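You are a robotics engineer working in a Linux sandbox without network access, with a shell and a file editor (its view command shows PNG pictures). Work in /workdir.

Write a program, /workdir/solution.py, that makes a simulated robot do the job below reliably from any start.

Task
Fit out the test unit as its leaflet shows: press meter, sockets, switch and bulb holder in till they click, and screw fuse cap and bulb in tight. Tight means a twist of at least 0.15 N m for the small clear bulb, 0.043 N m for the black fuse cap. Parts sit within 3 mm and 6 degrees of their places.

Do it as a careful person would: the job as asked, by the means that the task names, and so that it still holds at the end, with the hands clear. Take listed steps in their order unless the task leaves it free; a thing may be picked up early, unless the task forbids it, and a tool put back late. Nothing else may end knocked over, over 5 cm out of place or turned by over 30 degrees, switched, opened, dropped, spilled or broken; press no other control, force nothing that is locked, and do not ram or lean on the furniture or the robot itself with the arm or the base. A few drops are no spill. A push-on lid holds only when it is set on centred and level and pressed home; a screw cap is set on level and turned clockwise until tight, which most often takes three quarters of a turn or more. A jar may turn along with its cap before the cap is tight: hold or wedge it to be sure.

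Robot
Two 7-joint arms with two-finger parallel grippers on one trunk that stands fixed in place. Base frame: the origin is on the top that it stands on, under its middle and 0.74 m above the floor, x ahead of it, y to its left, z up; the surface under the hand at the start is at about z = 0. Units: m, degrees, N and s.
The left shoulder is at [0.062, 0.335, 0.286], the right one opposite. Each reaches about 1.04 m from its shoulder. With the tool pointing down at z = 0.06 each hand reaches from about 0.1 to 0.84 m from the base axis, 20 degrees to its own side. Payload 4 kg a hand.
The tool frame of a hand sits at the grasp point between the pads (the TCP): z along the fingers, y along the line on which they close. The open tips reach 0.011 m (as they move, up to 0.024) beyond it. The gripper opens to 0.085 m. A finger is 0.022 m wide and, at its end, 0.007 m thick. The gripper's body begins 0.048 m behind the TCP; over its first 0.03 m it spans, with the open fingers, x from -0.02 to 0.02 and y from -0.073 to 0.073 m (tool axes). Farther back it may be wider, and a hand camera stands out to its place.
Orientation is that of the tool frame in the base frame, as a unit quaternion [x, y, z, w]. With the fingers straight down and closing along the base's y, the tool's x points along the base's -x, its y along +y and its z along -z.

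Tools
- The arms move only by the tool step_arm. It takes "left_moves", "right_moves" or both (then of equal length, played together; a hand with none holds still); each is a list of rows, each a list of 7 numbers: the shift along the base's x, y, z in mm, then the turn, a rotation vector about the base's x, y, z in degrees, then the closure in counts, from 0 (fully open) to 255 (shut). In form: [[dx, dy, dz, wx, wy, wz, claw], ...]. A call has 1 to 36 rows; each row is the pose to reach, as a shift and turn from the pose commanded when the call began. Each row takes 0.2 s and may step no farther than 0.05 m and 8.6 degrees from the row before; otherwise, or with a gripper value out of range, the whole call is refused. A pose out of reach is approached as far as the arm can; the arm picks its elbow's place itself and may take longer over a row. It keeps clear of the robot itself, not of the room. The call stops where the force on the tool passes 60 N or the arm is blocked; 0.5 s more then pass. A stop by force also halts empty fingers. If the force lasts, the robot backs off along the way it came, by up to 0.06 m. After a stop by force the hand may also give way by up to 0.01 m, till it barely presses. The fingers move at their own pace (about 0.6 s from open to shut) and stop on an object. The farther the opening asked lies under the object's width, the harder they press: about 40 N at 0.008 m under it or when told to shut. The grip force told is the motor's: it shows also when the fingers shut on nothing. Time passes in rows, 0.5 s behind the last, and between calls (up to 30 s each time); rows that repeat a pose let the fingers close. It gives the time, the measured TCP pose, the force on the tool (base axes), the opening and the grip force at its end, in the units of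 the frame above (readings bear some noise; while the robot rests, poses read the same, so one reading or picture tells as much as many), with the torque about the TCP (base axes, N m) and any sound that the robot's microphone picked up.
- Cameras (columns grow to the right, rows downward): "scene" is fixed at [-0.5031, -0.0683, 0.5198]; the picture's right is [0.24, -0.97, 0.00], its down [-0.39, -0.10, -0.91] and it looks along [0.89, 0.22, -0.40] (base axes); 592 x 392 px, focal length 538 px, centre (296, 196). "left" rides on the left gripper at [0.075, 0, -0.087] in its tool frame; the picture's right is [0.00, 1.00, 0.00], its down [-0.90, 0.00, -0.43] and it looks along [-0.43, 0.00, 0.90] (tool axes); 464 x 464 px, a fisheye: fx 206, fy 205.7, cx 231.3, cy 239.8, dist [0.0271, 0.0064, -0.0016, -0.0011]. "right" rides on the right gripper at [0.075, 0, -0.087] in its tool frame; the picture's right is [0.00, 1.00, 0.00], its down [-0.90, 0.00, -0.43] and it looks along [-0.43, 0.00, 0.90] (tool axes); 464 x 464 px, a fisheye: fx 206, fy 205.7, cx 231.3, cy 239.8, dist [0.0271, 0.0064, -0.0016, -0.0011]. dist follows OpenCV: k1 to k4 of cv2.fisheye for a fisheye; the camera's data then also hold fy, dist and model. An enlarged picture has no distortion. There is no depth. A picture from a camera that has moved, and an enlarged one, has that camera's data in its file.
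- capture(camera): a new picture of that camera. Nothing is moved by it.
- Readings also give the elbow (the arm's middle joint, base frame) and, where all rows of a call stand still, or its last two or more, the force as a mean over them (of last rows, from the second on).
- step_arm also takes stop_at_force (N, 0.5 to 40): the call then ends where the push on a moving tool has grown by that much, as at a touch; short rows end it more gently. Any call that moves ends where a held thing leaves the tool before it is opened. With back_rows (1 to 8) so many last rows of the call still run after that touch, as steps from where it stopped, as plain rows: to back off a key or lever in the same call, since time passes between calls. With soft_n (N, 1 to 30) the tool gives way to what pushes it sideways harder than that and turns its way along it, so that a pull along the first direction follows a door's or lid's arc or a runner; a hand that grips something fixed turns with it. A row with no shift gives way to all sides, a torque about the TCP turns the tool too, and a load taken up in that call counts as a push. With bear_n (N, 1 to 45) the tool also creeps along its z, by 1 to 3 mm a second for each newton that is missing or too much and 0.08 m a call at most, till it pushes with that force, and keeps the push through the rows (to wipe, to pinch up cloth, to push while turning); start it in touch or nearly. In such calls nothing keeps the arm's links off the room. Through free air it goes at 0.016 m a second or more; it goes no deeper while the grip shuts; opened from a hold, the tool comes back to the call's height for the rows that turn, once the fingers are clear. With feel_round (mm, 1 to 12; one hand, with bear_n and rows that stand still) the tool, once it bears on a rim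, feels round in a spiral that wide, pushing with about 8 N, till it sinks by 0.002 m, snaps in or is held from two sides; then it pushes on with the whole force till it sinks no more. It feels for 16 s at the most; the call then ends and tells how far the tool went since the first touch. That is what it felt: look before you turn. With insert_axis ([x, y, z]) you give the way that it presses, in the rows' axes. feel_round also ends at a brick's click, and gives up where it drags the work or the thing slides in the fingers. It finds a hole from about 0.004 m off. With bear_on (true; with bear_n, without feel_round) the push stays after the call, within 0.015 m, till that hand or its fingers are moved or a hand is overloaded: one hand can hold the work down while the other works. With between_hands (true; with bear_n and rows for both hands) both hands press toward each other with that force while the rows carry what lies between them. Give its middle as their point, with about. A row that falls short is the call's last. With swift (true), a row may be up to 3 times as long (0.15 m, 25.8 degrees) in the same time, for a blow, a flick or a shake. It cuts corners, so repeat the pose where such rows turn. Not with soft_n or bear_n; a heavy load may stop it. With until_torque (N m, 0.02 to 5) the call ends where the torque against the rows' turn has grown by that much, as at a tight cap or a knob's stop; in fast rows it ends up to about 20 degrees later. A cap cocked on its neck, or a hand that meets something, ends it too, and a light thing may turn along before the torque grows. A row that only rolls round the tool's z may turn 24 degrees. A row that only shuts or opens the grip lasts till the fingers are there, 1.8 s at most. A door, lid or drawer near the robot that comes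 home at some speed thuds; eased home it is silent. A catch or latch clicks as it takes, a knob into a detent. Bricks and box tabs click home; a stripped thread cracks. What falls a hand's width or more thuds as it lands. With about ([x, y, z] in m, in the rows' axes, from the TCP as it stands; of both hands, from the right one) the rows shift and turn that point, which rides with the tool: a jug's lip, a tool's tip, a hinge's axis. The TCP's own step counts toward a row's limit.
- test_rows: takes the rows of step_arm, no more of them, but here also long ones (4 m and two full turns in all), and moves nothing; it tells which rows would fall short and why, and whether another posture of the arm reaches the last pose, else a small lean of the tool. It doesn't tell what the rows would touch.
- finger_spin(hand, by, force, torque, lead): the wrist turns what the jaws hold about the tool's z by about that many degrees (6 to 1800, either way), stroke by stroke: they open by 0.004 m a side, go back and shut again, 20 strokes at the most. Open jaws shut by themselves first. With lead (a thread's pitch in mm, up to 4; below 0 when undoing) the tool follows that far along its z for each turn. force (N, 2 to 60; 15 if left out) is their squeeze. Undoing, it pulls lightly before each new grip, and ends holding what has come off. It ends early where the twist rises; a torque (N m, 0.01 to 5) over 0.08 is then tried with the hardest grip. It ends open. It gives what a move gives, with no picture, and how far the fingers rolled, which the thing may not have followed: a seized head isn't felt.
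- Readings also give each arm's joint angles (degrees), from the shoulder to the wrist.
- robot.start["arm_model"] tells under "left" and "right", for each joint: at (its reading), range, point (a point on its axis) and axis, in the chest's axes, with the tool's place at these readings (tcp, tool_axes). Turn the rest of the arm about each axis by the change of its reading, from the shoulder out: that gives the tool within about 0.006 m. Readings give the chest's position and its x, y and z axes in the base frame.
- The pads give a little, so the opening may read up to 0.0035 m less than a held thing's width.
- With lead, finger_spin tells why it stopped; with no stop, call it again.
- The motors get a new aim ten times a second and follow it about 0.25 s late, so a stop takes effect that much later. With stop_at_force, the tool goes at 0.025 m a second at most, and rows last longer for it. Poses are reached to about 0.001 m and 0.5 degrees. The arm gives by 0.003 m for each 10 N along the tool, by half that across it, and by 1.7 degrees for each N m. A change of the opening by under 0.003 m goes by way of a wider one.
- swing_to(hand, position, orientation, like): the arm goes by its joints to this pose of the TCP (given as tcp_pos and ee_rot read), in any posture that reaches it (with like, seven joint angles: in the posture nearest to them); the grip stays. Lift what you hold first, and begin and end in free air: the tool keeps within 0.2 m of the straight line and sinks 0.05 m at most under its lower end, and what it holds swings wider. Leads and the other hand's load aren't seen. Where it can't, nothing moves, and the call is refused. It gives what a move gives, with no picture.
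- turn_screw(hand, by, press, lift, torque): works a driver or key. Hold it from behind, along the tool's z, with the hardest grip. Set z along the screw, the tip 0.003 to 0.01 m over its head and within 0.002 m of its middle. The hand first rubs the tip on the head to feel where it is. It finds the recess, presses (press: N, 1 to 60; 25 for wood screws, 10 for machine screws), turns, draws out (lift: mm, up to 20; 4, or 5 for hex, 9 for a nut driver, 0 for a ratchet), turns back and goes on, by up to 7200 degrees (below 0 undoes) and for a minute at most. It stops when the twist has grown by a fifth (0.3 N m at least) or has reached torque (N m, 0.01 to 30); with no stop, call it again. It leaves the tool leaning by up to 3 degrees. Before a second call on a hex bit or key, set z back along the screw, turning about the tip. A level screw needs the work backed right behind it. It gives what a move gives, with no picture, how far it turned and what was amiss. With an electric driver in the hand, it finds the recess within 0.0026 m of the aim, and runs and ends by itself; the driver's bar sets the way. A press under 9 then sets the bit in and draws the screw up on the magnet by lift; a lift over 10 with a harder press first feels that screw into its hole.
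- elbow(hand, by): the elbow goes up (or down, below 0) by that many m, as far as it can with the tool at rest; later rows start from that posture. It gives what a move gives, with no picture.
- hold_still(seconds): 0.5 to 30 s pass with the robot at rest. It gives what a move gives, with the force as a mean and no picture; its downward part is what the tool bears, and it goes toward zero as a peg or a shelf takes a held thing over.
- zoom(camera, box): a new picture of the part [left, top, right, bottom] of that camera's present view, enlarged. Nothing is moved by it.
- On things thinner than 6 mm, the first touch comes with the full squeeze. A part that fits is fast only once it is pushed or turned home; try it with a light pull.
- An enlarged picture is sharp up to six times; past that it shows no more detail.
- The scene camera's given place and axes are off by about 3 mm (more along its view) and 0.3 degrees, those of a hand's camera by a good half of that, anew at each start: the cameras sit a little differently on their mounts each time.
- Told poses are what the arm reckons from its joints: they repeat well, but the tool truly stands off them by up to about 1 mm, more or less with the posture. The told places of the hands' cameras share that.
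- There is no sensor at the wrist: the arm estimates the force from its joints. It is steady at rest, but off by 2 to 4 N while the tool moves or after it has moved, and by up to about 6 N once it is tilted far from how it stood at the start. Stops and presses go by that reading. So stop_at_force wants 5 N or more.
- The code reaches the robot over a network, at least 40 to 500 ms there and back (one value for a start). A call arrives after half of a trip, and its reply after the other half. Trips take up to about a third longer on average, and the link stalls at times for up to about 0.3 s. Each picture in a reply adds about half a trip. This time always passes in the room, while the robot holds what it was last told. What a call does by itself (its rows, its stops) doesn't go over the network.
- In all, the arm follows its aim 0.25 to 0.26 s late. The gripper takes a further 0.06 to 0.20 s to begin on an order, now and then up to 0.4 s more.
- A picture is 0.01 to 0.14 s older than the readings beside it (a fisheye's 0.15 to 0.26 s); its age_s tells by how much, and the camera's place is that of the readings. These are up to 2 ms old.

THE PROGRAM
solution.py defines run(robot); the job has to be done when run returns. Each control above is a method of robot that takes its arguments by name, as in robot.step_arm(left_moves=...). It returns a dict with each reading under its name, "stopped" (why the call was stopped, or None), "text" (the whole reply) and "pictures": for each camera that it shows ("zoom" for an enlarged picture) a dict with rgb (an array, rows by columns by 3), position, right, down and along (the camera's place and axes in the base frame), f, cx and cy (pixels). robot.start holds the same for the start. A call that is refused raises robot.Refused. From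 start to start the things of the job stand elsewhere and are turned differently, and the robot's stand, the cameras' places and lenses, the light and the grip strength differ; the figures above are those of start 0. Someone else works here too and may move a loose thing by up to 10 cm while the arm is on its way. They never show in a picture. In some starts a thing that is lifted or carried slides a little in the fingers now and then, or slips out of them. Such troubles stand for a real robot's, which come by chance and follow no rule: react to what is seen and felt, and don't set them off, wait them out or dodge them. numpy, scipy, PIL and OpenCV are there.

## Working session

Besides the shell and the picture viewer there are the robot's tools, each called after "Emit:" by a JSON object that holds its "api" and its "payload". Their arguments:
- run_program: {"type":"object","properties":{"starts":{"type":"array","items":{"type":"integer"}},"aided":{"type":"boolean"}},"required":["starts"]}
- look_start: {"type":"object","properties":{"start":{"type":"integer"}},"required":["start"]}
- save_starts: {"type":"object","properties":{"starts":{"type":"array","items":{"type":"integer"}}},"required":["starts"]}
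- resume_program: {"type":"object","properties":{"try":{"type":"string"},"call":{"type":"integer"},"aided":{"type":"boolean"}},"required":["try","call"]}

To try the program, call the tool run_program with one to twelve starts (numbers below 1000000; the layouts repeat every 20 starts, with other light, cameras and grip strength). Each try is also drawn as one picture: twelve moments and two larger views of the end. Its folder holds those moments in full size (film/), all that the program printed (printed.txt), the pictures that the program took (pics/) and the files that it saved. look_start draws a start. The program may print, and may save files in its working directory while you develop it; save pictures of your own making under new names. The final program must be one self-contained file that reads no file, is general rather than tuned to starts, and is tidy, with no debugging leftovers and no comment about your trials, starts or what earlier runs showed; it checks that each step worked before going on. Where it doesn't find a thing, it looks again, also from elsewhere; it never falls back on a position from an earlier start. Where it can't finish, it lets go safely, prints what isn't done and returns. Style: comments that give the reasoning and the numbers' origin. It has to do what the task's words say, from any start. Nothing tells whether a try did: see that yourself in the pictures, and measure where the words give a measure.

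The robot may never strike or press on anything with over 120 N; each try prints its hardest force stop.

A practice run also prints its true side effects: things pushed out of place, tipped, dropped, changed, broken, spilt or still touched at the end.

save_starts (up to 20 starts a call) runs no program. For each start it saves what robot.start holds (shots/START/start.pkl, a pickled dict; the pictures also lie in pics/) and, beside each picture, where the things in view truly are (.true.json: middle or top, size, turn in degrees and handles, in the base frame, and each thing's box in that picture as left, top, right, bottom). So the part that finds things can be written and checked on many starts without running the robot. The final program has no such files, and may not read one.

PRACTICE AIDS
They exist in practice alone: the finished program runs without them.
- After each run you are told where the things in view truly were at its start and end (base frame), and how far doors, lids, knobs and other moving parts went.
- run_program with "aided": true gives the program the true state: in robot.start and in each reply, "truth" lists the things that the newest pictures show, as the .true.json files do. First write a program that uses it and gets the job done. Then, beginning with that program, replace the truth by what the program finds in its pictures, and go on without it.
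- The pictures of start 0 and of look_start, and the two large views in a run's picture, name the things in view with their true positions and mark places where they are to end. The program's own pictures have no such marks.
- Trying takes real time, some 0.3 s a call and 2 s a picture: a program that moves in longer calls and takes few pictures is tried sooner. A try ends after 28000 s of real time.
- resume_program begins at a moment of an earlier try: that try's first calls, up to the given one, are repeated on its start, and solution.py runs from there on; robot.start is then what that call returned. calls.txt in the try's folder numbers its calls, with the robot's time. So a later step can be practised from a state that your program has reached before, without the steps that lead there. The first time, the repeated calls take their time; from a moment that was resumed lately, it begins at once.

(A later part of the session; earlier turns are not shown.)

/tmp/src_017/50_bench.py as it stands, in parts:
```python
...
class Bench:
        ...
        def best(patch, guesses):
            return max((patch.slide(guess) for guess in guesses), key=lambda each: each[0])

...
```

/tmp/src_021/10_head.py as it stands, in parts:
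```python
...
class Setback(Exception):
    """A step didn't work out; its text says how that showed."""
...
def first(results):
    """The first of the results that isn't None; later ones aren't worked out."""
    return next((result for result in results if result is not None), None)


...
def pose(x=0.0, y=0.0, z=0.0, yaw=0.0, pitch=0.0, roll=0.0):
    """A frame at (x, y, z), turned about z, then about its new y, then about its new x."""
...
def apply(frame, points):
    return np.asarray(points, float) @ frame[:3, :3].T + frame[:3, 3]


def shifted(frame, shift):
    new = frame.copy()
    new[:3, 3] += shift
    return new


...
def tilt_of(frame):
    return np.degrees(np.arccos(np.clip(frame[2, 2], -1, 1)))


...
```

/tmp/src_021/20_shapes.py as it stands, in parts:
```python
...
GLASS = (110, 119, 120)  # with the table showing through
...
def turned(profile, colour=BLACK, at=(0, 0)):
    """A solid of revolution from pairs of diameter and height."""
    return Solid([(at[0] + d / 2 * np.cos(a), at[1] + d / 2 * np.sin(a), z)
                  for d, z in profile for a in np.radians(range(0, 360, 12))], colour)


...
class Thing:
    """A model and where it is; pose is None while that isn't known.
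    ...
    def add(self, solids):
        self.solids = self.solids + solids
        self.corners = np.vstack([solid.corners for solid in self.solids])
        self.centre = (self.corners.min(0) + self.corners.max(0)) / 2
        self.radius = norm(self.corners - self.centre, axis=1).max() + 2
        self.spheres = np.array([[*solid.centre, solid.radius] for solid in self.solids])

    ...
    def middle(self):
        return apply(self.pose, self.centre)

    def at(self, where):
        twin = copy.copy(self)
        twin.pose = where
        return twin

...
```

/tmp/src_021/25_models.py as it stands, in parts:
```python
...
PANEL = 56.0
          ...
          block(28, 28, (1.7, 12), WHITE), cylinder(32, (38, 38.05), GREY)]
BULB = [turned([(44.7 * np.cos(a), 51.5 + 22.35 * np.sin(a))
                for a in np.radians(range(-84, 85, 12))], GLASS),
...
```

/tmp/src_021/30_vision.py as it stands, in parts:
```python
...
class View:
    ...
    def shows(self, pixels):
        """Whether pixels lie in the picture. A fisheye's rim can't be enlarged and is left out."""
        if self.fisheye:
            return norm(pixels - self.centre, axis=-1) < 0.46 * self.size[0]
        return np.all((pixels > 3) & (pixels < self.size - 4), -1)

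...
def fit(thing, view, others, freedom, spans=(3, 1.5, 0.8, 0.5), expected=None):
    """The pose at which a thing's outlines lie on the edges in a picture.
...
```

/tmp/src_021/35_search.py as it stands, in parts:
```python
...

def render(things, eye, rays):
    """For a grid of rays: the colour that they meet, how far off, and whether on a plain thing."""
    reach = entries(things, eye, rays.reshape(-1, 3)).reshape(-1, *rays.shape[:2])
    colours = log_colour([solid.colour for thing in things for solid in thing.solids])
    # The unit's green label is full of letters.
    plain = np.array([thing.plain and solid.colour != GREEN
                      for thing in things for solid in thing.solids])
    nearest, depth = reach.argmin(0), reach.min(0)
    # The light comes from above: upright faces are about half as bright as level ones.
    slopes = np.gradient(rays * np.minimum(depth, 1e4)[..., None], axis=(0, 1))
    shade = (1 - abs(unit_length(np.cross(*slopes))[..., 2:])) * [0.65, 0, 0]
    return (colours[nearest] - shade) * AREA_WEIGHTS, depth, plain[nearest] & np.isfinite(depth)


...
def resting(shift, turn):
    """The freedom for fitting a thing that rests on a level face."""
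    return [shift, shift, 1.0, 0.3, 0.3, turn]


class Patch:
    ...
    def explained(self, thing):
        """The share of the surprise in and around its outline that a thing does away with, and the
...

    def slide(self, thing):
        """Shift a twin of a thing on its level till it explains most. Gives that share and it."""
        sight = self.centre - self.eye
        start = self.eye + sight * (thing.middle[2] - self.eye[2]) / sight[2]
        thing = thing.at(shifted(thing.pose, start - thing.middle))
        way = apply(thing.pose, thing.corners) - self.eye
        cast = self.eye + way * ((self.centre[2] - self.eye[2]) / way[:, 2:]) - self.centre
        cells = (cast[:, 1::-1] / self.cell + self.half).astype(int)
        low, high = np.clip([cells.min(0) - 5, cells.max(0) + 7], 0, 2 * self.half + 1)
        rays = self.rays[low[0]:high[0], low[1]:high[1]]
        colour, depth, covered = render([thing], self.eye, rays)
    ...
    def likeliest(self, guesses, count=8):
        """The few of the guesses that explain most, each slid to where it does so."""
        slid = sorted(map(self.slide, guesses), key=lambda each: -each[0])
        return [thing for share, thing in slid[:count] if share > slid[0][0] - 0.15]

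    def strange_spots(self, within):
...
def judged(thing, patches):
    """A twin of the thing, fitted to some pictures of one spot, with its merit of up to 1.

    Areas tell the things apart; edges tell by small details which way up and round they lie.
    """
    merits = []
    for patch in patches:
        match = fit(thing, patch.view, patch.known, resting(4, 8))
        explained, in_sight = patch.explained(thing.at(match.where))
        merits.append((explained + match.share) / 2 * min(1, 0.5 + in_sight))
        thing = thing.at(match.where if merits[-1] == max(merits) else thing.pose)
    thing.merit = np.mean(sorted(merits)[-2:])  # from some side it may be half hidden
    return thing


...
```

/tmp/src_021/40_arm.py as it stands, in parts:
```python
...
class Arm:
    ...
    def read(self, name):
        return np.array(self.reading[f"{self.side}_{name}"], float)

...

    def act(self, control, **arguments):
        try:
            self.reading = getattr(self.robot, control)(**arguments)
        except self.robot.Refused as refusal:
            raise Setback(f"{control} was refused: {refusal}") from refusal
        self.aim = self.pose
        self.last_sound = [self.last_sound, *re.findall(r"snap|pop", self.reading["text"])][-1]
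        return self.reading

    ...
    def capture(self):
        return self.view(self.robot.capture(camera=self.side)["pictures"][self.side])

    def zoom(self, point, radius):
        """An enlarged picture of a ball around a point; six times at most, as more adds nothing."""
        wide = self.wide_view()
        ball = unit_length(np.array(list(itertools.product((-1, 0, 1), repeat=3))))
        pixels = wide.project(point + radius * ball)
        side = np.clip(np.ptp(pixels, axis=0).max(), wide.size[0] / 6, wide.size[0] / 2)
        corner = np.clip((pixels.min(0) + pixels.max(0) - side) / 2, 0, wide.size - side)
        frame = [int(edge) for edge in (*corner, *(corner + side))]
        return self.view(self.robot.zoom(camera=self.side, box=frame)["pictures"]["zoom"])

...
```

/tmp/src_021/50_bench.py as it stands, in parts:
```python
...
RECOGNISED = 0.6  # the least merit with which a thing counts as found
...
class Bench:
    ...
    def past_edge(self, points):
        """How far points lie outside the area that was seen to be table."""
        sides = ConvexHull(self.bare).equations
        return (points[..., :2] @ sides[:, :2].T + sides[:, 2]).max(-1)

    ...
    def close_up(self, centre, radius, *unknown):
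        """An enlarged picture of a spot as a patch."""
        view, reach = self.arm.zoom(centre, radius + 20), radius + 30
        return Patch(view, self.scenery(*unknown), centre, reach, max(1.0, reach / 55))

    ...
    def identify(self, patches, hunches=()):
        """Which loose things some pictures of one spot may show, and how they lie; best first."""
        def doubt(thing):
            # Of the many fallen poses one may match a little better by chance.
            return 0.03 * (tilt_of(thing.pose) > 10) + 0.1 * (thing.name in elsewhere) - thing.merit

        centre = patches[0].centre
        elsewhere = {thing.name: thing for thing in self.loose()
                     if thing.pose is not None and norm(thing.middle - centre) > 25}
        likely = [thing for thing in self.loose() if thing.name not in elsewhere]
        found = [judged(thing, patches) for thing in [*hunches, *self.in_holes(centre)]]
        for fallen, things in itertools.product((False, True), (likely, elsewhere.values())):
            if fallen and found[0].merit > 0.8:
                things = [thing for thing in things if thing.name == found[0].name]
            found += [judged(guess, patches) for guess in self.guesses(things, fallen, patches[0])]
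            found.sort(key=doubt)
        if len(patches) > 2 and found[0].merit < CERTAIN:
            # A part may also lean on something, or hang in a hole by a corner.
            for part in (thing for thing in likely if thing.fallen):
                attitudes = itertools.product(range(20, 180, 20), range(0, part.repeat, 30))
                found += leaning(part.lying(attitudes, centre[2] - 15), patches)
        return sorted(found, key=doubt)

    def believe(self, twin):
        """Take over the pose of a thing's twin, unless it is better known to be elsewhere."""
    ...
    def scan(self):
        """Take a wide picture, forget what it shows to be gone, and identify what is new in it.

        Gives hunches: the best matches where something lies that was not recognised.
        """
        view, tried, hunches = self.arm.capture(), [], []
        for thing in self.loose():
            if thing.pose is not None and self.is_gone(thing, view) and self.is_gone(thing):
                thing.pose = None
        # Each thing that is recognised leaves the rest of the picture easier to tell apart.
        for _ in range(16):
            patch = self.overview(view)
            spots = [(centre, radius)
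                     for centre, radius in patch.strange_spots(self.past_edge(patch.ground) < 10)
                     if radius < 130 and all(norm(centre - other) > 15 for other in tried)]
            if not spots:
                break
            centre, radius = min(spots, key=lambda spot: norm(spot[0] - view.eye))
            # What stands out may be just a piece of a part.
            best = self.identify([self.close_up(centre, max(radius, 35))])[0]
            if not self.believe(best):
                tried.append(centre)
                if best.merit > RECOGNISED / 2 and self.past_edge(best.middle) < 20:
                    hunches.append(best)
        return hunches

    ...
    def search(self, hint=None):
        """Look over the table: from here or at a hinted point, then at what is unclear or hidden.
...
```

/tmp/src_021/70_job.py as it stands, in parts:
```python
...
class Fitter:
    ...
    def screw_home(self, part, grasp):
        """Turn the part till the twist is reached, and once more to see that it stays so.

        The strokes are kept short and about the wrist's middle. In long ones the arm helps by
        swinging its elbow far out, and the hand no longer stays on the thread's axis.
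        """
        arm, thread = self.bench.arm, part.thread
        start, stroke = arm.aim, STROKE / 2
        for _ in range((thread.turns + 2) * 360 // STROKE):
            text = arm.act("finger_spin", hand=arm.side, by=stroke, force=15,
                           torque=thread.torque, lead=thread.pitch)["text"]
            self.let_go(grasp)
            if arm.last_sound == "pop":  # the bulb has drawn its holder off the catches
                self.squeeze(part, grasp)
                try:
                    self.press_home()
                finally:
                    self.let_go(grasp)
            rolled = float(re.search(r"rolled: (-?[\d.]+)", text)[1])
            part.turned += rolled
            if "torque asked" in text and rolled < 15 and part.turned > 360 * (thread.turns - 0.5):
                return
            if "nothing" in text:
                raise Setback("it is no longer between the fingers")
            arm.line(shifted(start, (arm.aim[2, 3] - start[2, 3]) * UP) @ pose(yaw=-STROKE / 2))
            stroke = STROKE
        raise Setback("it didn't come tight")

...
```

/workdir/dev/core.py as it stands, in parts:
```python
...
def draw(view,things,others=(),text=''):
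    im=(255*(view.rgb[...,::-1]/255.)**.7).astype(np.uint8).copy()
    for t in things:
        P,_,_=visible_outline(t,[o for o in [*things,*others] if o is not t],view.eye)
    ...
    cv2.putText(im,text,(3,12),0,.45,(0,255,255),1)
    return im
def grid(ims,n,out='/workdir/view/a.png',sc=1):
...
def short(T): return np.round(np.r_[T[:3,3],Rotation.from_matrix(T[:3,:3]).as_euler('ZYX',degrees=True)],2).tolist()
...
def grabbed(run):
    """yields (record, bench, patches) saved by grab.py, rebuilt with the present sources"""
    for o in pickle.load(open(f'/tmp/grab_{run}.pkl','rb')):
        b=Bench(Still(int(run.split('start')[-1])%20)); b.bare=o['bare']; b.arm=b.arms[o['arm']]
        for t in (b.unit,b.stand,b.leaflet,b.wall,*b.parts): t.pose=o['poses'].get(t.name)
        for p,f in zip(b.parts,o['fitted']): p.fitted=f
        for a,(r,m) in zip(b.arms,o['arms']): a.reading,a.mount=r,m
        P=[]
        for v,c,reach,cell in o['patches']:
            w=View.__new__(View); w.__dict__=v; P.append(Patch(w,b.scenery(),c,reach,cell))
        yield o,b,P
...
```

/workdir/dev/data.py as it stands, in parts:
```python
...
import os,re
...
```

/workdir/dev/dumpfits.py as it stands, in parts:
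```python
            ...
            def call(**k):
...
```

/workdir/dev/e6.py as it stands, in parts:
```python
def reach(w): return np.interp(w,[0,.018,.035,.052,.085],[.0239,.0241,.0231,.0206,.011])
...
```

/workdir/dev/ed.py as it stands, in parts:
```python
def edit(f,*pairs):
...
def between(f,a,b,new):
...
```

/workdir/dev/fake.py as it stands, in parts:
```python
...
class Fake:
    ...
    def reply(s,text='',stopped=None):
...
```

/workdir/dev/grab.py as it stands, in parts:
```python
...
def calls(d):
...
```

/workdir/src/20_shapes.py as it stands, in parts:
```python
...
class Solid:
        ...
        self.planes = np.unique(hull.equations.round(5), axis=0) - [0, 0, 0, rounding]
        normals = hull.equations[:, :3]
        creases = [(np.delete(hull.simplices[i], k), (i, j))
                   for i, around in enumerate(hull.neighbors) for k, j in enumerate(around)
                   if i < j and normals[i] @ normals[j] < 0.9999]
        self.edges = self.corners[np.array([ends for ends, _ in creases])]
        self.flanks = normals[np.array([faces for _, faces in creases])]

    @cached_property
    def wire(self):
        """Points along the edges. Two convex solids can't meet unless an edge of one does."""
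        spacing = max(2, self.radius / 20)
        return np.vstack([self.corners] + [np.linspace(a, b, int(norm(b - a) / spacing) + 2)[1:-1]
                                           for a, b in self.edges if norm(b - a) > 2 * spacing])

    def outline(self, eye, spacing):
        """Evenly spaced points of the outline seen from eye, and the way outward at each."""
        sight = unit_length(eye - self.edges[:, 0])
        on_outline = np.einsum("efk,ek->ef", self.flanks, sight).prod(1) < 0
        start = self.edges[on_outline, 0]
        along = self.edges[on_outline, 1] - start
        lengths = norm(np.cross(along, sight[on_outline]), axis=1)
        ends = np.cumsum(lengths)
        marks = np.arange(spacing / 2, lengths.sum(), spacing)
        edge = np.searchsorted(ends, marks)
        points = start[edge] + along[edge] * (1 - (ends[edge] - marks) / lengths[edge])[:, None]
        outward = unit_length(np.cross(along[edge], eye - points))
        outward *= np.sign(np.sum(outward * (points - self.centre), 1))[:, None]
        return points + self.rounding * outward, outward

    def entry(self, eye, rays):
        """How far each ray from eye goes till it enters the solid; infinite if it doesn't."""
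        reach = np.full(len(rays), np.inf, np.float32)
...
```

View /workdir/view/a.png

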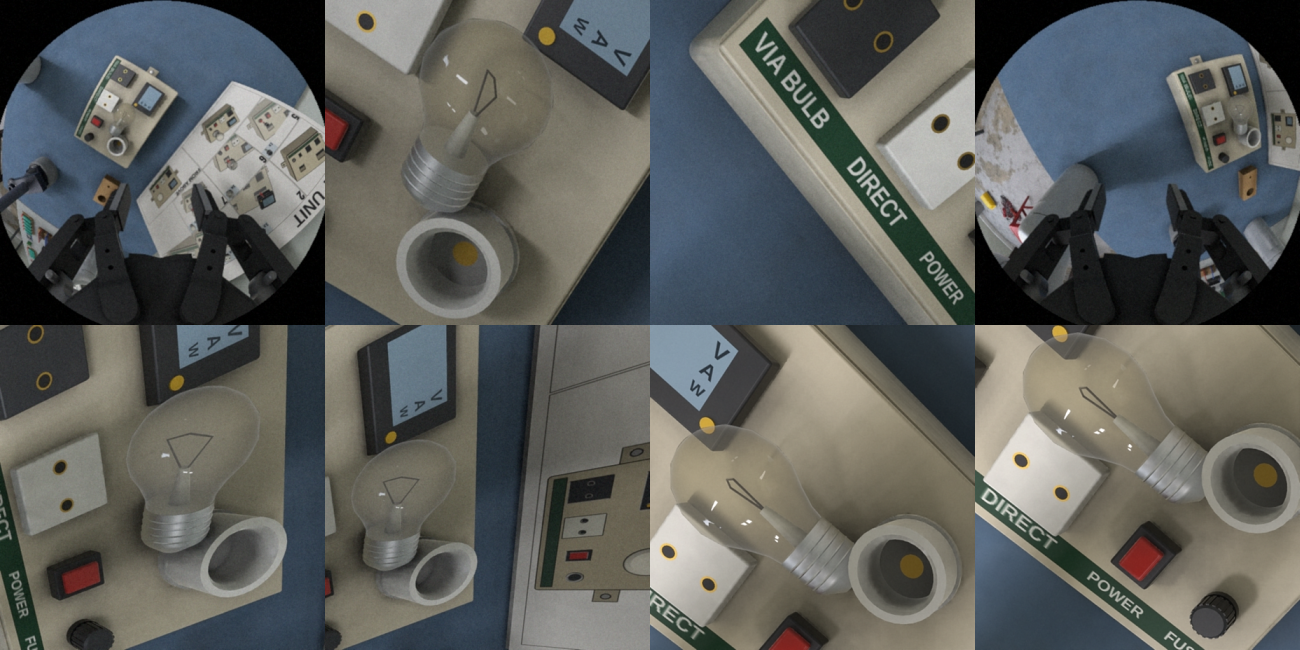

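```bash
cd /workdir; export OMP_NUM_THREADS=1 OPENBLAS_NUM_THREADS=1; python - <<'E'
exec(open('/workdir/dev/data.py').read())
seen=set()
for d in sorted(glob.glob('/workdir/runs/020_start15[49]')):
  for n,(name,k,r) in enumerate(calls(d)):
    if name=='finger_spin':
        keys=tuple(x for x in r if not x.startswith(('left','right','chest')))
        if keys not in seen: seen.add(keys); print({x:r[x] for x in keys if x!='text'})
E
grep -h "finger_spin" runs/*/log.txt | sed -E 's/.*\] //; s/[-0-9.]+/N/g' | sort | uniq -c | sort -rn | head
(python dev/grab.py 021_start166 238 272 273 282 283 286 292 > /tmp/g1.log 2>&1 & python dev/grab.py 020_start159 295 > /tmp/g2.log 2>&1; wait); tail -1 /tmp/g1.log /tmp/g2.log
```

```text
{'stopped': None, 'time_s': 314.9, 'fingers rolled': 60.0, 'strokes': 1, 'truth': [{'name': 'panel meter', 'centre': [0.32, 0.045, 0.051], 'size': [0.055, 0.043, 0.029], 'yaw': -135.0, 'tilt': 0, 'foot_top_z': [0.036, 0.065]}, {'name': 'black socket module', 'centre': [0.281, 0.103, 0.051], 'size': [0.035, 0.039, 0.029], 'yaw': -135.0, 'tilt': 0, 'foot_top_z': [0.036, 0.065]}, {'name': 'white socket module', 'centre': [0.24, 0.062, 0.051], 'size': [0.035, 0.039, 0.029], 'yaw': -135.0, 'tilt': 0, 'foot_top_z': [0.036, 0.065]}, {'name': 'red switch module', 'centre': [0.205, 0.027, 0.055], 'size': [0.019, 0.025, 0.026], 'yaw': -135.0, 'tilt': 1, 'foot_top_z': [0.042, 0.068]}, {'name': 'black fuse cap', 'centre': [0.177, -0.001, 0.058], 'size': [0.016, 0.016, 0.033], 'yaw': 91.0, 'tilt': 0, 'foot_top_z': [0.042, 0.075]}, {'name': 'white bulb holder', 'centre': [-0.061, -0.146, 0.019], 'size': [0.042, 0.042, 0.038], 'yaw': -75.0, 'tilt': 0, 'foot_top_z': [0.0, 0.038]}, {'name': 'small clear bulb', 'centre': [0.13, -0.071, 0.037], 'size': [0.045, 0.045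, 0.074], 'yaw': 148.0, 'tilt': 0, 'foot_top_z': [0.0, 0.074]}, {'name': 'bulb stand', 'centre': [0.139, -0.172, 0.013], 'size': [0.096, 0.048, 0.026], 'yaw': -135.0, 'tilt': 0, 'foot_top_z': [0.0, 0.026]}, {'name': 'test unit leaflet', 'centre': [0.435, -0.15, 0.133], 'size': [0.42, 0.193, 0.265], 'yaw': -135.0, 'tilt': 0, 'foot_top_z': [0.0, 0.265]}], 'pictures': {}}
    585 fingers rolled: N strokes: N
    235 fingers rolled: N strokes: N stopped: the twist at the wrist rose to the torque asked for
      4 fingers rolled: N strokes: N stopped: the jaws are shut, and hold nothing
      1 heard: pop fingers rolled: N strokes: N stopped: it has come off its thread and is still held
      1 fingers rolled: N strokes: N stopped: the grip shut on nothingtail: option used in invalid context -- 1
```

```bash
cd /workdir/src; export OMP_NUM_THREADS=1 OPENBLAS_NUM_THREADS=1; python - <<'E'
exec(open('../dev/ed.py').read())
edit('35_search.py',
'''    nearest, depth = reach.argmin(0), reach.min(0)
''',
'''    # Clear glass pales the dark table, but over the unit's light panel only its rim shows.
    reach[[solid.colour == GLASS and thing.middle[2] > PANEL
           for thing in things for solid in thing.solids]] = np.inf
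    nearest, depth = reach.argmin(0), reach.min(0)
''')
edit('50_bench.py',
'''            if fallen and found[0].merit > 0.8:''','''            if fallen and found and found[0].merit > 0.8:''',
'''            best = self.identify([self.close_up(centre, max(radius, 35))])[0]
            if not self.believe(best):
                tried.append(centre)
                if best.merit > RECOGNISED / 2 and self.past_edge(best.middle) < 20:
''',
'''            best = first(self.identify([self.close_up(centre, max(radius, 35))]))
            if not (best and self.believe(best)):
                tried.append(centre)
                if best and best.merit > RECOGNISED / 2 and self.past_edge(best.middle) < 20:
''')
edit('40_arm.py',
'''    def act(self, control, **arguments):
        try:
            self.reading = getattr(self.robot, control)(**arguments)
        except self.robot.Refused as refusal:
            raise Setback(f"{control} was refused: {refusal}") from refusal
        self.aim = self.pose
''',
'''    def call(self, control, **arguments):
        try:
            return getattr(self.robot, control)(**arguments)
        except self.robot.Refused as refusal:
            raise Setback(f"{control} was refused: {refusal}") from refusal

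    def act(self, control, **arguments):
        self.reading = self.call(control, **arguments)
        self.aim = self.pose
''',
'''self.robot.capture(camera=self.side)''','''self.call("capture", camera=self.side)''',
'''self.robot.zoom(camera=self.side, box=frame)''','''self.call("zoom", camera=self.side, box=frame)''')
edit('70_job.py',
'''            text = arm.act("finger_spin", hand=arm.side, by=stroke, force=15,
                           torque=thread.torque, lead=thread.pitch)["text"]
''','''            reply = arm.act("finger_spin", hand=arm.side, by=stroke, force=15,
                            torque=thread.torque, lead=thread.pitch)
            text, rolled = reply["text"], reply.get("fingers rolled", 0)
''',
'''            rolled = float(re.search(r"rolled: (-?[\\d.]+)", text)[1])
''','')
E
cat > /tmp/g5.py <<'E'
exec(open('/workdir/dev/core.py').read())
ims=[]
for run in sys.argv[1:]:
  for o,b,P in grabbed(run):
    tr=[d for d in o['truth'] if d['name']=='small clear bulb'][0]
    t=time.time(); F=b.identify(P)
    print(o['n'],'%.0fs'%(time.time()-t),[(f.name,round(float(f.merit),2),np.round(short(f.pose)).tolist(),(1000*np.array(tr['centre'])-f.middle).round().tolist(),np.round(P[0].explained(f),2).tolist()) for f in F[:2]])
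    if F: ims.append(draw(P[0].view,[F[0]],P[0].known))
grid(ims,4,sc=.7)
E
python /tmp/g5.py 021_start166 020_start159
```

```text
238 3s [('bulb', 0.55, [396.0, 117.0, 67.0, -136.0, 77.0, 0.0], [-39.0, -4.0, -0.0], [0.87, 0.69]), ('bulb', 0.53, [398.0, 114.0, 69.0, -148.0, 77.0, -0.0], [-35.0, -7.0, -2.0], [0.87, 0.69])]
272 3s [('bulb', 0.52, [307.0, 146.0, 56.0, -1.0, -0.0, -0.0], [25.0, -58.0, -18.0], [0.91, 0.49]), ('bulb', 0.52, [307.0, 147.0, 58.0, -2.0, 0.0, -0.0], [25.0, -59.0, -20.0], [0.91, 0.48])]
273 3s [('bulb', 0.6, [391.0, 125.0, 67.0, -144.0, 77.0, -0.0], [-30.0, -16.0, -0.0], [0.92, 0.58]), ('bulb', 0.59, [388.0, 131.0, 69.0, -133.0, 77.0, -0.0], [-31.0, -16.0, -2.0], [0.92, 0.76])]
282 3s [('bulb', 0.46, [395.0, 115.0, 69.0, -137.0, 77.0, 0.0], [-36.0, -2.0, -2.0], [0.72, 0.81]), ('bulb', 0.45, [394.0, 116.0, 67.0, -133.0, 77.0, -0.0], [-38.0, -2.0, -0.0], [0.71, 0.82])]
283 3s [('bulb', 0.49, [317.0, 118.0, 56.0, -1.0, 0.0, -0.0], [15.0, -30.0, -18.0], [0.82, 0.49]), ('bulb', 0.49, [317.0, 117.0, 58.0, -0.0, 0.0, -0.0], [15.0, -29.0, -20.0], [0.82, 0.49])]
286 3s [('bulb', 0.46, [314.0, 121.0, 67.0, 72.0, 77.0, 0.0], [7.0, -68.0, -0.0], [0.75, 0.47]), ('bulb', 0.45, [305.0, 128.0, 67.0, 45.0, 77.0, -0.0], [1.0, -66.0, -0.0], [0.76, 0.47])]
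292 4s [('bulb', 0.49, [297.0, 142.0, 56.0, -1.0, -0.0, -0.0], [35.0, -54.0, -18.0], [0.86, 0.59]), ('bulb', 0.49, [295.0, 143.0, 58.0, -1.0, -0.0, -0.0], [37.0, -55.0, -20.0], [0.86, 0.59])]
295 3s [('bulb', 0.18, [275.0, 2.0, 61.0, -135.0, -0.0, -0.0], [1.0, 2.0, -1.0], [0.0, 0.0]), ('bulb', 0.2, [221.0, 64.0, 68.0, -15.0, 77.0, -0.0], [20.0, -50.0, 21.0], [0.59, 0.02])]
```

View /workdir/view/a.png

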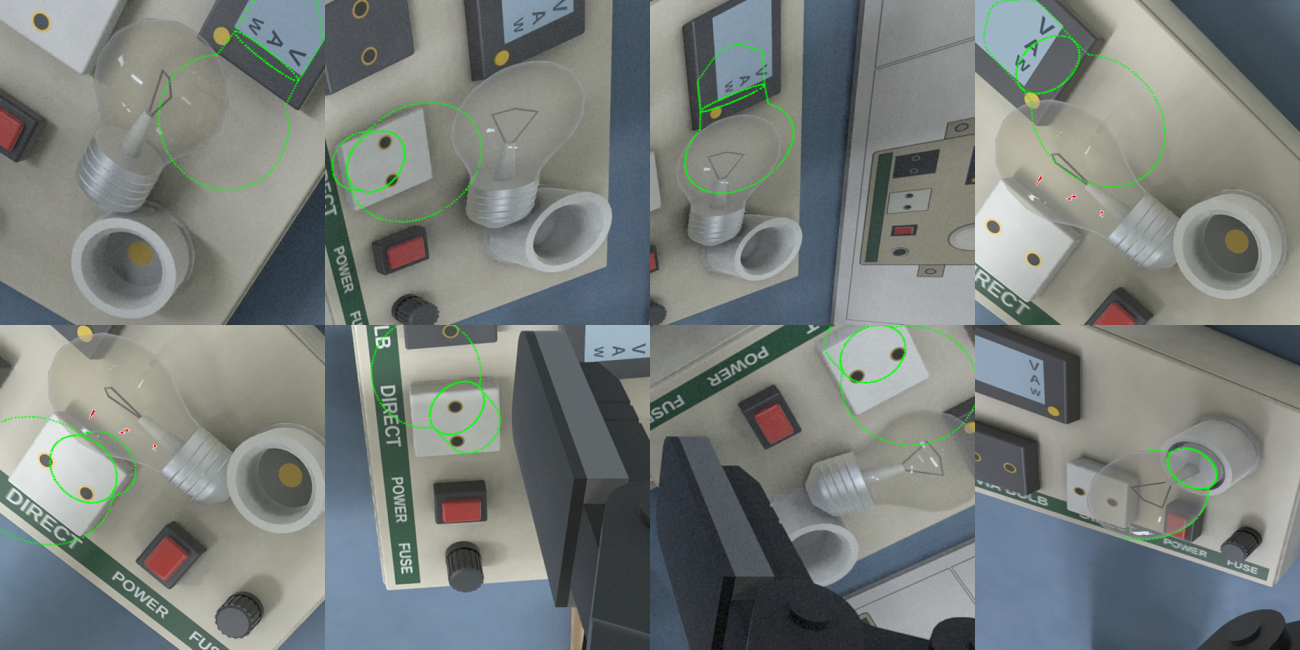

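```bash
cd /workdir; export OMP_NUM_THREADS=1 OPENBLAS_NUM_THREADS=1; sed -i "s/for p,f in zip(b.parts,o\['fitted'\]): p.fitted=f/for p,f in zip(b.parts,o['fitted']): f and b.count_as_fitted(p)/" dev/core.py; python /tmp/g5.py 021_start166 020_start159
```

```text
238 3s [('bulb', 0.06, [311.0, 20.0, 69.0, 61.0, 77.0, 0.0], [3.0, 36.0, -2.0], [-0.01, 0.14]), ('bulb', 0.03, [303.0, 24.0, 69.0, 39.0, 77.0, 0.0], [1.0, 41.0, -2.0], [-0.05, 0.2])]
272 3s [('bulb', 0.06, [253.0, 156.0, 56.0, 0.0, -0.0, -0.0], [79.0, -68.0, -18.0], [0.0, 0.0]), ('bulb', 0.06, [230.0, 152.0, 68.0, -33.0, 77.0, 0.0], [72.0, -44.0, -2.0], [0.0, 0.0])]
273 3s [('bulb', 0.19, [314.0, 66.0, 69.0, 103.0, 77.0, 0.0], [26.0, -13.0, -2.0], [0.22, 0.67]), ('bulb', 0.15, [303.0, 107.0, 56.0, -1.0, -0.0, -0.0], [29.0, -19.0, -18.0], [0.15, 0.53])]
282 2s [('bulb', 0.27, [325.0, 61.0, 69.0, 137.0, 77.0, -0.0], [33.0, 2.0, -2.0], [0.16, 0.65]), ('bulb', 0.26, [325.0, 62.0, 67.0, 137.0, 77.0, -0.0], [33.0, 1.0, -0.0], [0.16, 0.65])]
283 2s [('stand', 0.05, [233.0, 117.0, -0.0, -135.0, -0.0, 0.0], [99.0, -29.0, 62.0], [0.0, 0.0]), ('stand', 0.0, [232.0, 114.0, -0.0, 29.0, 0.0, -0.0], [100.0, -26.0, 62.0], [0.0, 0.0])]
286 4s [('bulb', 0.22, [317.0, 75.0, 67.0, 118.0, 77.0, 0.0], [32.0, -19.0, -0.0], [0.52, 0.2]), ('bulb', 0.2, [318.0, 76.0, 68.0, 119.0, 77.0, -0.0], [31.0, -19.0, -1.0], [0.49, 0.19])]
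292 4s [('bulb', 0.38, [315.0, 70.0, 68.0, 135.0, 77.0, -0.0], [43.0, -7.0, -2.0], [0.56, 0.75]), ('bulb', 0.37, [316.0, 68.0, 67.0, 135.0, 77.0, -0.0], [41.0, -6.0, 0.0], [0.55, 0.76])]
295 3s [('bulb', 0.21, [222.0, 61.0, 66.0, -15.0, 77.0, 0.0], [19.0, -47.0, 22.0], [0.58, 0.02]), ('bulb', 0.18, [275.0, 2.0, 61.0, -135.0, -0.0, -0.0], [1.0, 2.0, -1.0], [0.0, 0.0])]
```

View /workdir/view/a.png

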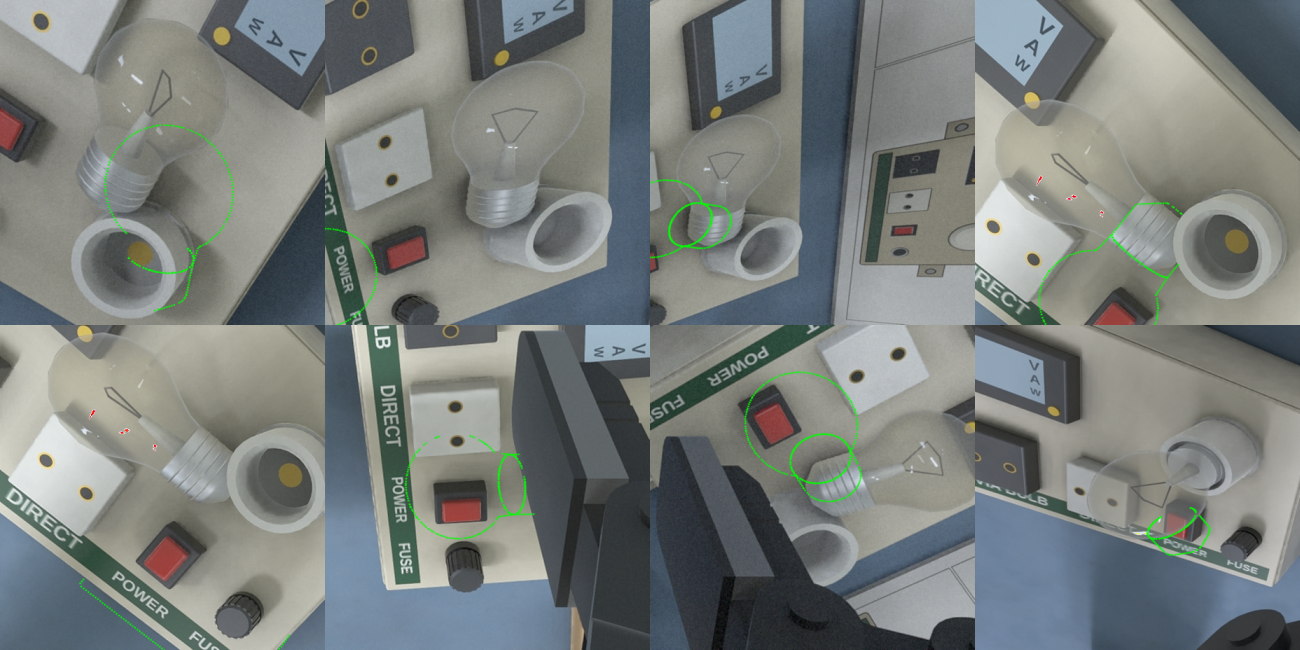

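```bash
cd /workdir/src; export OMP_NUM_THREADS=1 OPENBLAS_NUM_THREADS=1; python - <<'E'
exec(open('../dev/ed.py').read())
edit('35_search.py',
'''    # Clear glass pales the dark table, but over the unit's light panel only its rim shows.
    reach[[solid.colour == GLASS and thing.middle[2] > PANEL
           for thing in things for solid in thing.solids]] = np.inf
''',
'''    reach[[is_faint(thing, solid) for thing in things for solid in thing.solids]] = np.inf
''',
'''def render(things, eye, rays):''',
'''def is_faint(thing, solid):
    """Clear glass pales the dark table, but over the unit's light panel only its rim shows."""
    return solid.colour == GLASS and thing.middle[2] > PANEL


def render(things, eye, rays):''',
'''        merits.append((explained''','''        if is_faint(thing, thing.solids[0]):
            explained, in_sight = match.share, match.found / 300  # the points of a whole outline
        merits.append((explained''',
'''        return [thing for share, thing in slid[:count] if share > slid[0][0] - 0.15]
''','''        return [thing for rank, (share, thing) in enumerate(slid)
                if rank < count and share > slid[0][0] - 0.15
                or is_faint(thing, thing.solids[0]) and share > max(0, slid[0][0] - 0.3)]
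''')
E
python /tmp/g5.py 021_start166 020_start159
```

```text
238 3s [('bulb', 0.13, [294.0, 49.0, 69.0, 2.0, 77.0, -0.0], [2.0, 38.0, -2.0], [-0.12, 0.14]), ('bulb', 0.13, [415.0, 99.0, 67.0, -137.0, 77.0, 0.0], [-56.0, 14.0, -0.0], [0.0, 0.0])]
272 5s [('bulb', 0.24, [285.0, 164.0, 69.0, -139.0, 77.0, 0.0], [74.0, -52.0, -2.0], [0.0, 0.0]), ('bulb', 0.2, [286.0, 161.0, 67.0, -145.0, 77.0, -0.0], [75.0, -52.0, 0.0], [0.0, 0.0])]
273 4s [('bulb', 0.19, [315.0, 143.0, 69.0, -119.0, 77.0, -0.0], [34.0, -23.0, -2.0], [0.0, 0.0]), ('bulb', 0.18, [251.0, 101.0, 67.0, 3.0, 77.0, -0.0], [45.0, -16.0, 0.0], [0.0, 0.0])]
282 4s [('bulb', 0.64, [307.0, 63.0, 69.0, 44.0, 77.0, 0.0], [-1.0, -0.0, -2.0], [0.14, 0.73]), ('bulb', 0.62, [307.0, 64.0, 68.0, 43.0, 77.0, 0.0], [-1.0, -1.0, -1.0], [0.17, 0.73])]
283 3s [('bulb', 0.14, [280.0, 90.0, 69.0, 133.0, 77.0, 0.0], [77.0, -29.0, -2.0], [0.0, 0.0]), ('bulb', 0.09, [278.0, 90.0, 67.0, 120.0, 77.0, -0.0], [72.0, -33.0, -0.0], [0.0, 0.0])]
286 4s [('bulb', 0.39, [368.0, 65.0, 67.0, -180.0, 77.0, -0.0], [0.0, 23.0, -0.0], [0.0, 0.0]), ('bulb', 0.32, [354.0, 135.0, 67.0, -94.0, 77.0, 0.0], [-20.0, -11.0, -0.0], [0.0, 0.0])]
292 3s [('bulb', 0.62, [303.0, 65.0, 69.0, 40.0, 77.0, 0.0], [2.0, 0.0, -2.0], [-0.12, 0.59]), ('bulb', 0.59, [305.0, 63.0, 67.0, 41.0, 77.0, 0.0], [0.0, 1.0, -0.0], [-0.08, 0.59])]
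295 4s [('bulb', 0.71, [275.0, 2.0, 61.0, -135.0, -0.0, -0.0], [1.0, 2.0, -1.0], [0.0, 0.0]), ('bulb', 0.16, [231.0, 41.0, 67.0, 36.0, 77.0, -0.0], [16.0, -58.0, 22.0], [0.12, 0.03])]
```

View /workdir/view/a.png

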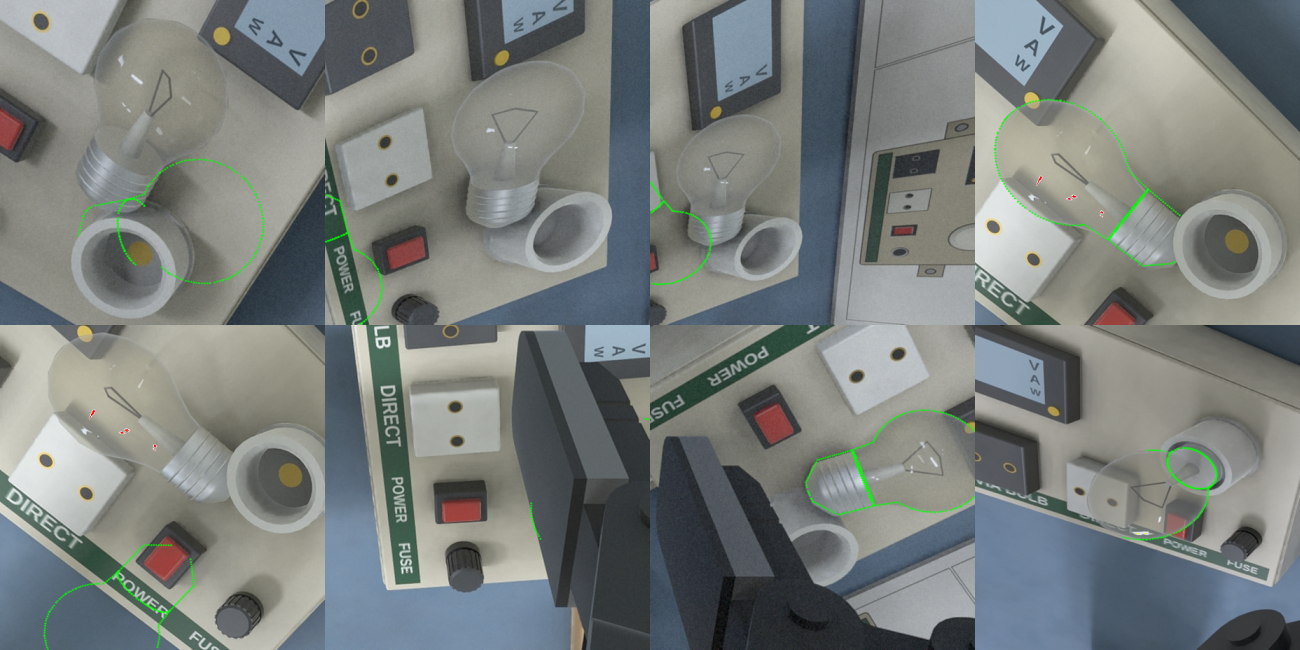

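```bash
cd /workdir/src; export OMP_NUM_THREADS=1 OPENBLAS_NUM_THREADS=1; python - <<'E'
exec(open('../dev/ed.py').read())
edit('35_search.py',
'''    reach[[is_faint(thing, solid) for thing in things for solid in thing.solids]] = np.inf
''','',
'''def is_faint(thing, solid):
    """Clear glass pales the dark table, but over the unit's light panel only its rim shows."""
    return solid.colour == GLASS and thing.middle[2] > PANEL
''','''def is_faint(thing):
    """A clear bulb pales the dark table, but over the unit's light panel only its outline shows."""
    return thing.solids[0].colour == GLASS and thing.middle[2] > PANEL
''',
'''        if is_faint(thing, thing.solids[0]):
            explained''','''        if is_faint(thing):
            explained''',
'''        return [thing for rank, (share, thing) in enumerate(slid)
                if rank < count and share > slid[0][0] - 0.15
                or is_faint(thing, thing.solids[0]) and share > max(0, slid[0][0] - 0.3)]
''',
'''        return [thing for share, thing in slid[:count] if share > slid[0][0] - 0.15]
''',
'''    def slide(self, thing):
        """Shift a twin of a thing on its level till it explains most. Gives that share and it."""
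''',
'''    @cached_property
    def globe(self):
        """Where the edges best fit the middle of a bulb's globe that rests on the panel."""
        globe, rays = Thing("globe", BULB[:1]), self.rays[::8, ::8].reshape(-1, 3)
        middles = self.eye + rays * (PANEL + GLOBE / 2 - self.eye[2]) / rays[:, 2:]
        match = max((fit(globe.at(pose(*middle - globe.centre)), self.view, self.known,
                         [8, 8, 1, 0, 0, 0], (6, 3, 1.5, 0.5)) for middle in middles),
                    key=lambda each: each.found)
        return globe.at(match.where).middle

    def slide(self, thing):
        """Shift a twin of a thing on its level till it explains most. Gives that share and it."""
        if is_faint(thing):
            way = (self.globe - apply(thing.pose, thing.solids[0].centre)) * [1, 1, 0]
            match = fit(thing.at(shifted(thing.pose, way)), self.view, self.known, resting(2, 8))
            return match.share, thing.at(match.where)
''')
edit('25_models.py',
'''BULB = [turned([(44.7 * np.cos(a), 51.5 + 22.35 * np.sin(a))''',
'''GLOBE = 44.7
BULB = [turned([(GLOBE * np.cos(a), 51.5 + GLOBE / 2 * np.sin(a))''')
E
python /tmp/g5.py 021_start166 020_start159
```

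```text
238 8s [('bulb', 0.53, [305.0, 63.0, 67.0, 42.0, 77.0, 0.0], [0.0, 1.0, -0.0], [-3.8, 0.85]), ('bulb', 0.52, [305.0, 63.0, 68.0, 42.0, 77.0, 0.0], [-0.0, 1.0, -1.0], [-3.8, 0.85])]
272 9s [('bulb', 0.27, [316.0, 24.0, 67.0, 85.0, 77.0, -0.0], [13.0, 28.0, -0.0], [-3.18, 0.55]), ('bulb', 0.25, [316.0, 25.0, 69.0, 85.0, 77.0, 0.0], [13.0, 27.0, -2.0], [-3.28, 0.56])]
273 9s [('bulb', 0.23, [315.0, 26.0, 68.0, 83.0, 77.0, 0.0], [13.0, 26.0, -2.0], [-1.83, 0.56]), ('bulb', 0.22, [307.0, 26.0, 67.0, 74.0, 77.0, 0.0], [15.0, 27.0, 0.0], [-1.67, 0.51])]
282 11s [('bulb', 0.68, [307.0, 63.0, 69.0, 44.0, 77.0, 0.0], [-1.0, -0.0, -2.0], [-2.26, 0.69]), ('bulb', 0.67, [307.0, 63.0, 69.0, 44.0, 77.0, 0.0], [-1.0, 0.0, -2.0], [-2.26, 0.69])]
283 10s [('bulb', 0.67, [307.0, 63.0, 68.0, 44.0, 77.0, 0.0], [-1.0, -0.0, -2.0], [-4.41, 0.71]), ('bulb', 0.67, [307.0, 63.0, 69.0, 44.0, 77.0, 0.0], [-1.0, 0.0, -2.0], [-4.41, 0.71])]
286 8s [('bulb', 0.27, [347.0, 183.0, 67.0, -134.0, 77.0, 0.0], [10.0, -69.0, -1.0], [-3.44, 0.22]), ('bulb', 0.25, [346.0, 182.0, 67.0, -134.0, 77.0, 0.0], [11.0, -68.0, -0.0], [-3.45, 0.22])]
292 9s [('bulb', 0.63, [303.0, 65.0, 69.0, 40.0, 77.0, 0.0], [2.0, 0.0, -2.0], [-1.35, 0.82]), ('bulb', 0.62, [303.0, 65.0, 69.0, 40.0, 77.0, -0.0], [2.0, 0.0, -2.0], [-1.35, 0.82])]
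295 9s [('bulb', 0.71, [275.0, 2.0, 61.0, -135.0, -0.0, -0.0], [1.0, 2.0, -1.0], [0.01, 0.32]), ('bulb', 0.2, [256.0, -58.0, 67.0, 65.0, 77.0, -0.0], [5.0, 29.0, 22.0], [-7.35, 0.28])]
```

View /workdir/view/a.png

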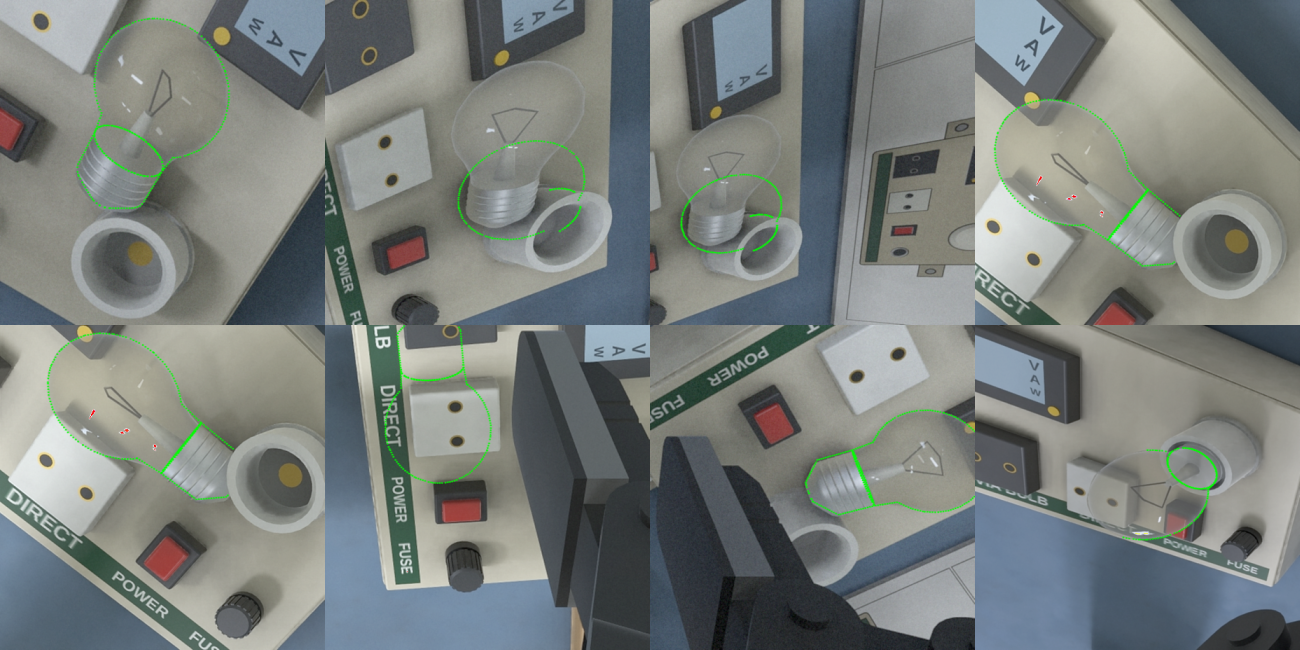

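```bash
cd /workdir/src; export OMP_NUM_THREADS=1 OPENBLAS_NUM_THREADS=1; python - <<'E'
exec(open('../dev/ed.py').read())
edit('35_search.py',
'''        if is_faint(thing):
            way =''','''        if is_faint(thing) and tilt_of(thing.pose) > 10:
            way =''')
between('35_search.py','        explained, in_sight = patch.explained(thing.at(match.where))','        thing = thing.at(match.where if merits',
'''        if is_faint(thing):  # of the outline's 300 points, a sixth are too faint to be found
            merit, in_sight = 1.2 * match.share, match.found / 300
        else:
            explained, in_sight = patch.explained(thing.at(match.where))
            merit = (explained + match.share) / 2
        merits.append(merit * min(1, 0.5 + in_sight))
''')
E
cd ..; python /tmp/g5.py 021_start166 020_start159 | cut -c1-100; awk 'length>100 {print FILENAME": "FNR}' src/*.py; cp -r src /tmp/src_022; dev/build.sh dev/rec.py dev/hooks.py dev/drops_bulb.py; for s in 161 164 170 177; do n=$(grep "DROP" runs/021_start$s/log.txt | cut -d' ' -f1); dev/lg.sh 021_start$s $n 999 | grep "MOVE\|SETB\|refine bulb" | cut -c1-110 | (head -2; tail -1); done
```

```text
238 8s [('bulb', 0.63, [305.0, 63.0, 67.0, 42.0, 77.0, 0.0], [0.0, 1.0, -0.0], [-3.8, 0.85]), ('bulb
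272 9s [('bulb', 0.32, [316.0, 24.0, 67.0, 85.0, 77.0, -0.0], [13.0, 28.0, -0.0], [-3.18, 0.55]), ('
273 9s [('bulb', 0.28, [315.0, 26.0, 68.0, 83.0, 77.0, 0.0], [13.0, 26.0, -2.0], [-1.83, 0.56]), ('b
282 10s [('bulb', 0.82, [307.0, 63.0, 69.0, 44.0, 77.0, 0.0], [-1.0, -0.0, -2.0], [-2.26, 0.69]), ('
283 11s [('bulb', 0.81, [307.0, 63.0, 68.0, 44.0, 77.0, 0.0], [-1.0, -0.0, -2.0], [-4.41, 0.71]), ('
286 9s [('bulb', 0.32, [347.0, 183.0, 67.0, -134.0, 77.0, 0.0], [10.0, -69.0, -1.0], [-3.44, 0.22]),
292 9s [('bulb', 0.75, [303.0, 65.0, 69.0, 40.0, 77.0, 0.0], [2.0, 0.0, -2.0], [-1.35, 0.82]), ('bul
295 12s [('bulb', 0.86, [275.0, 2.0, 61.0, -135.0, -0.0, -0.0], [1.0, 2.0, -1.0], [0.01, 0.32]), ('b
1937 solution.py
190 t440 SETBACK let fall on purpose
199 t453 refine bulb True 0.82 [0.2 -0.3 0.2 0.1 0.1 -0.2] true[1 -1 0.] tilt 0
192 t404 SETBACK let fall on purpose
201 t418 refine bulb True 0.51 [-0.4 -0.1 0.4 -0.1 0 0.3] true[-1 -1 -1.] tilt 77
261 t554 SETBACK let fall on purpose
272 t570 refine bulb True 0.85 [0.5 -0.3 0.3 -0.1 0 0 ] true[1 -2 0.] tilt 0
194 t404 SETBACK let fall on purpose
203 t413 refine bulb True 0.86 [0.5 0.4 0.5 -0 0.1 0.4] true[-1 -1 -1.] tilt 0
```

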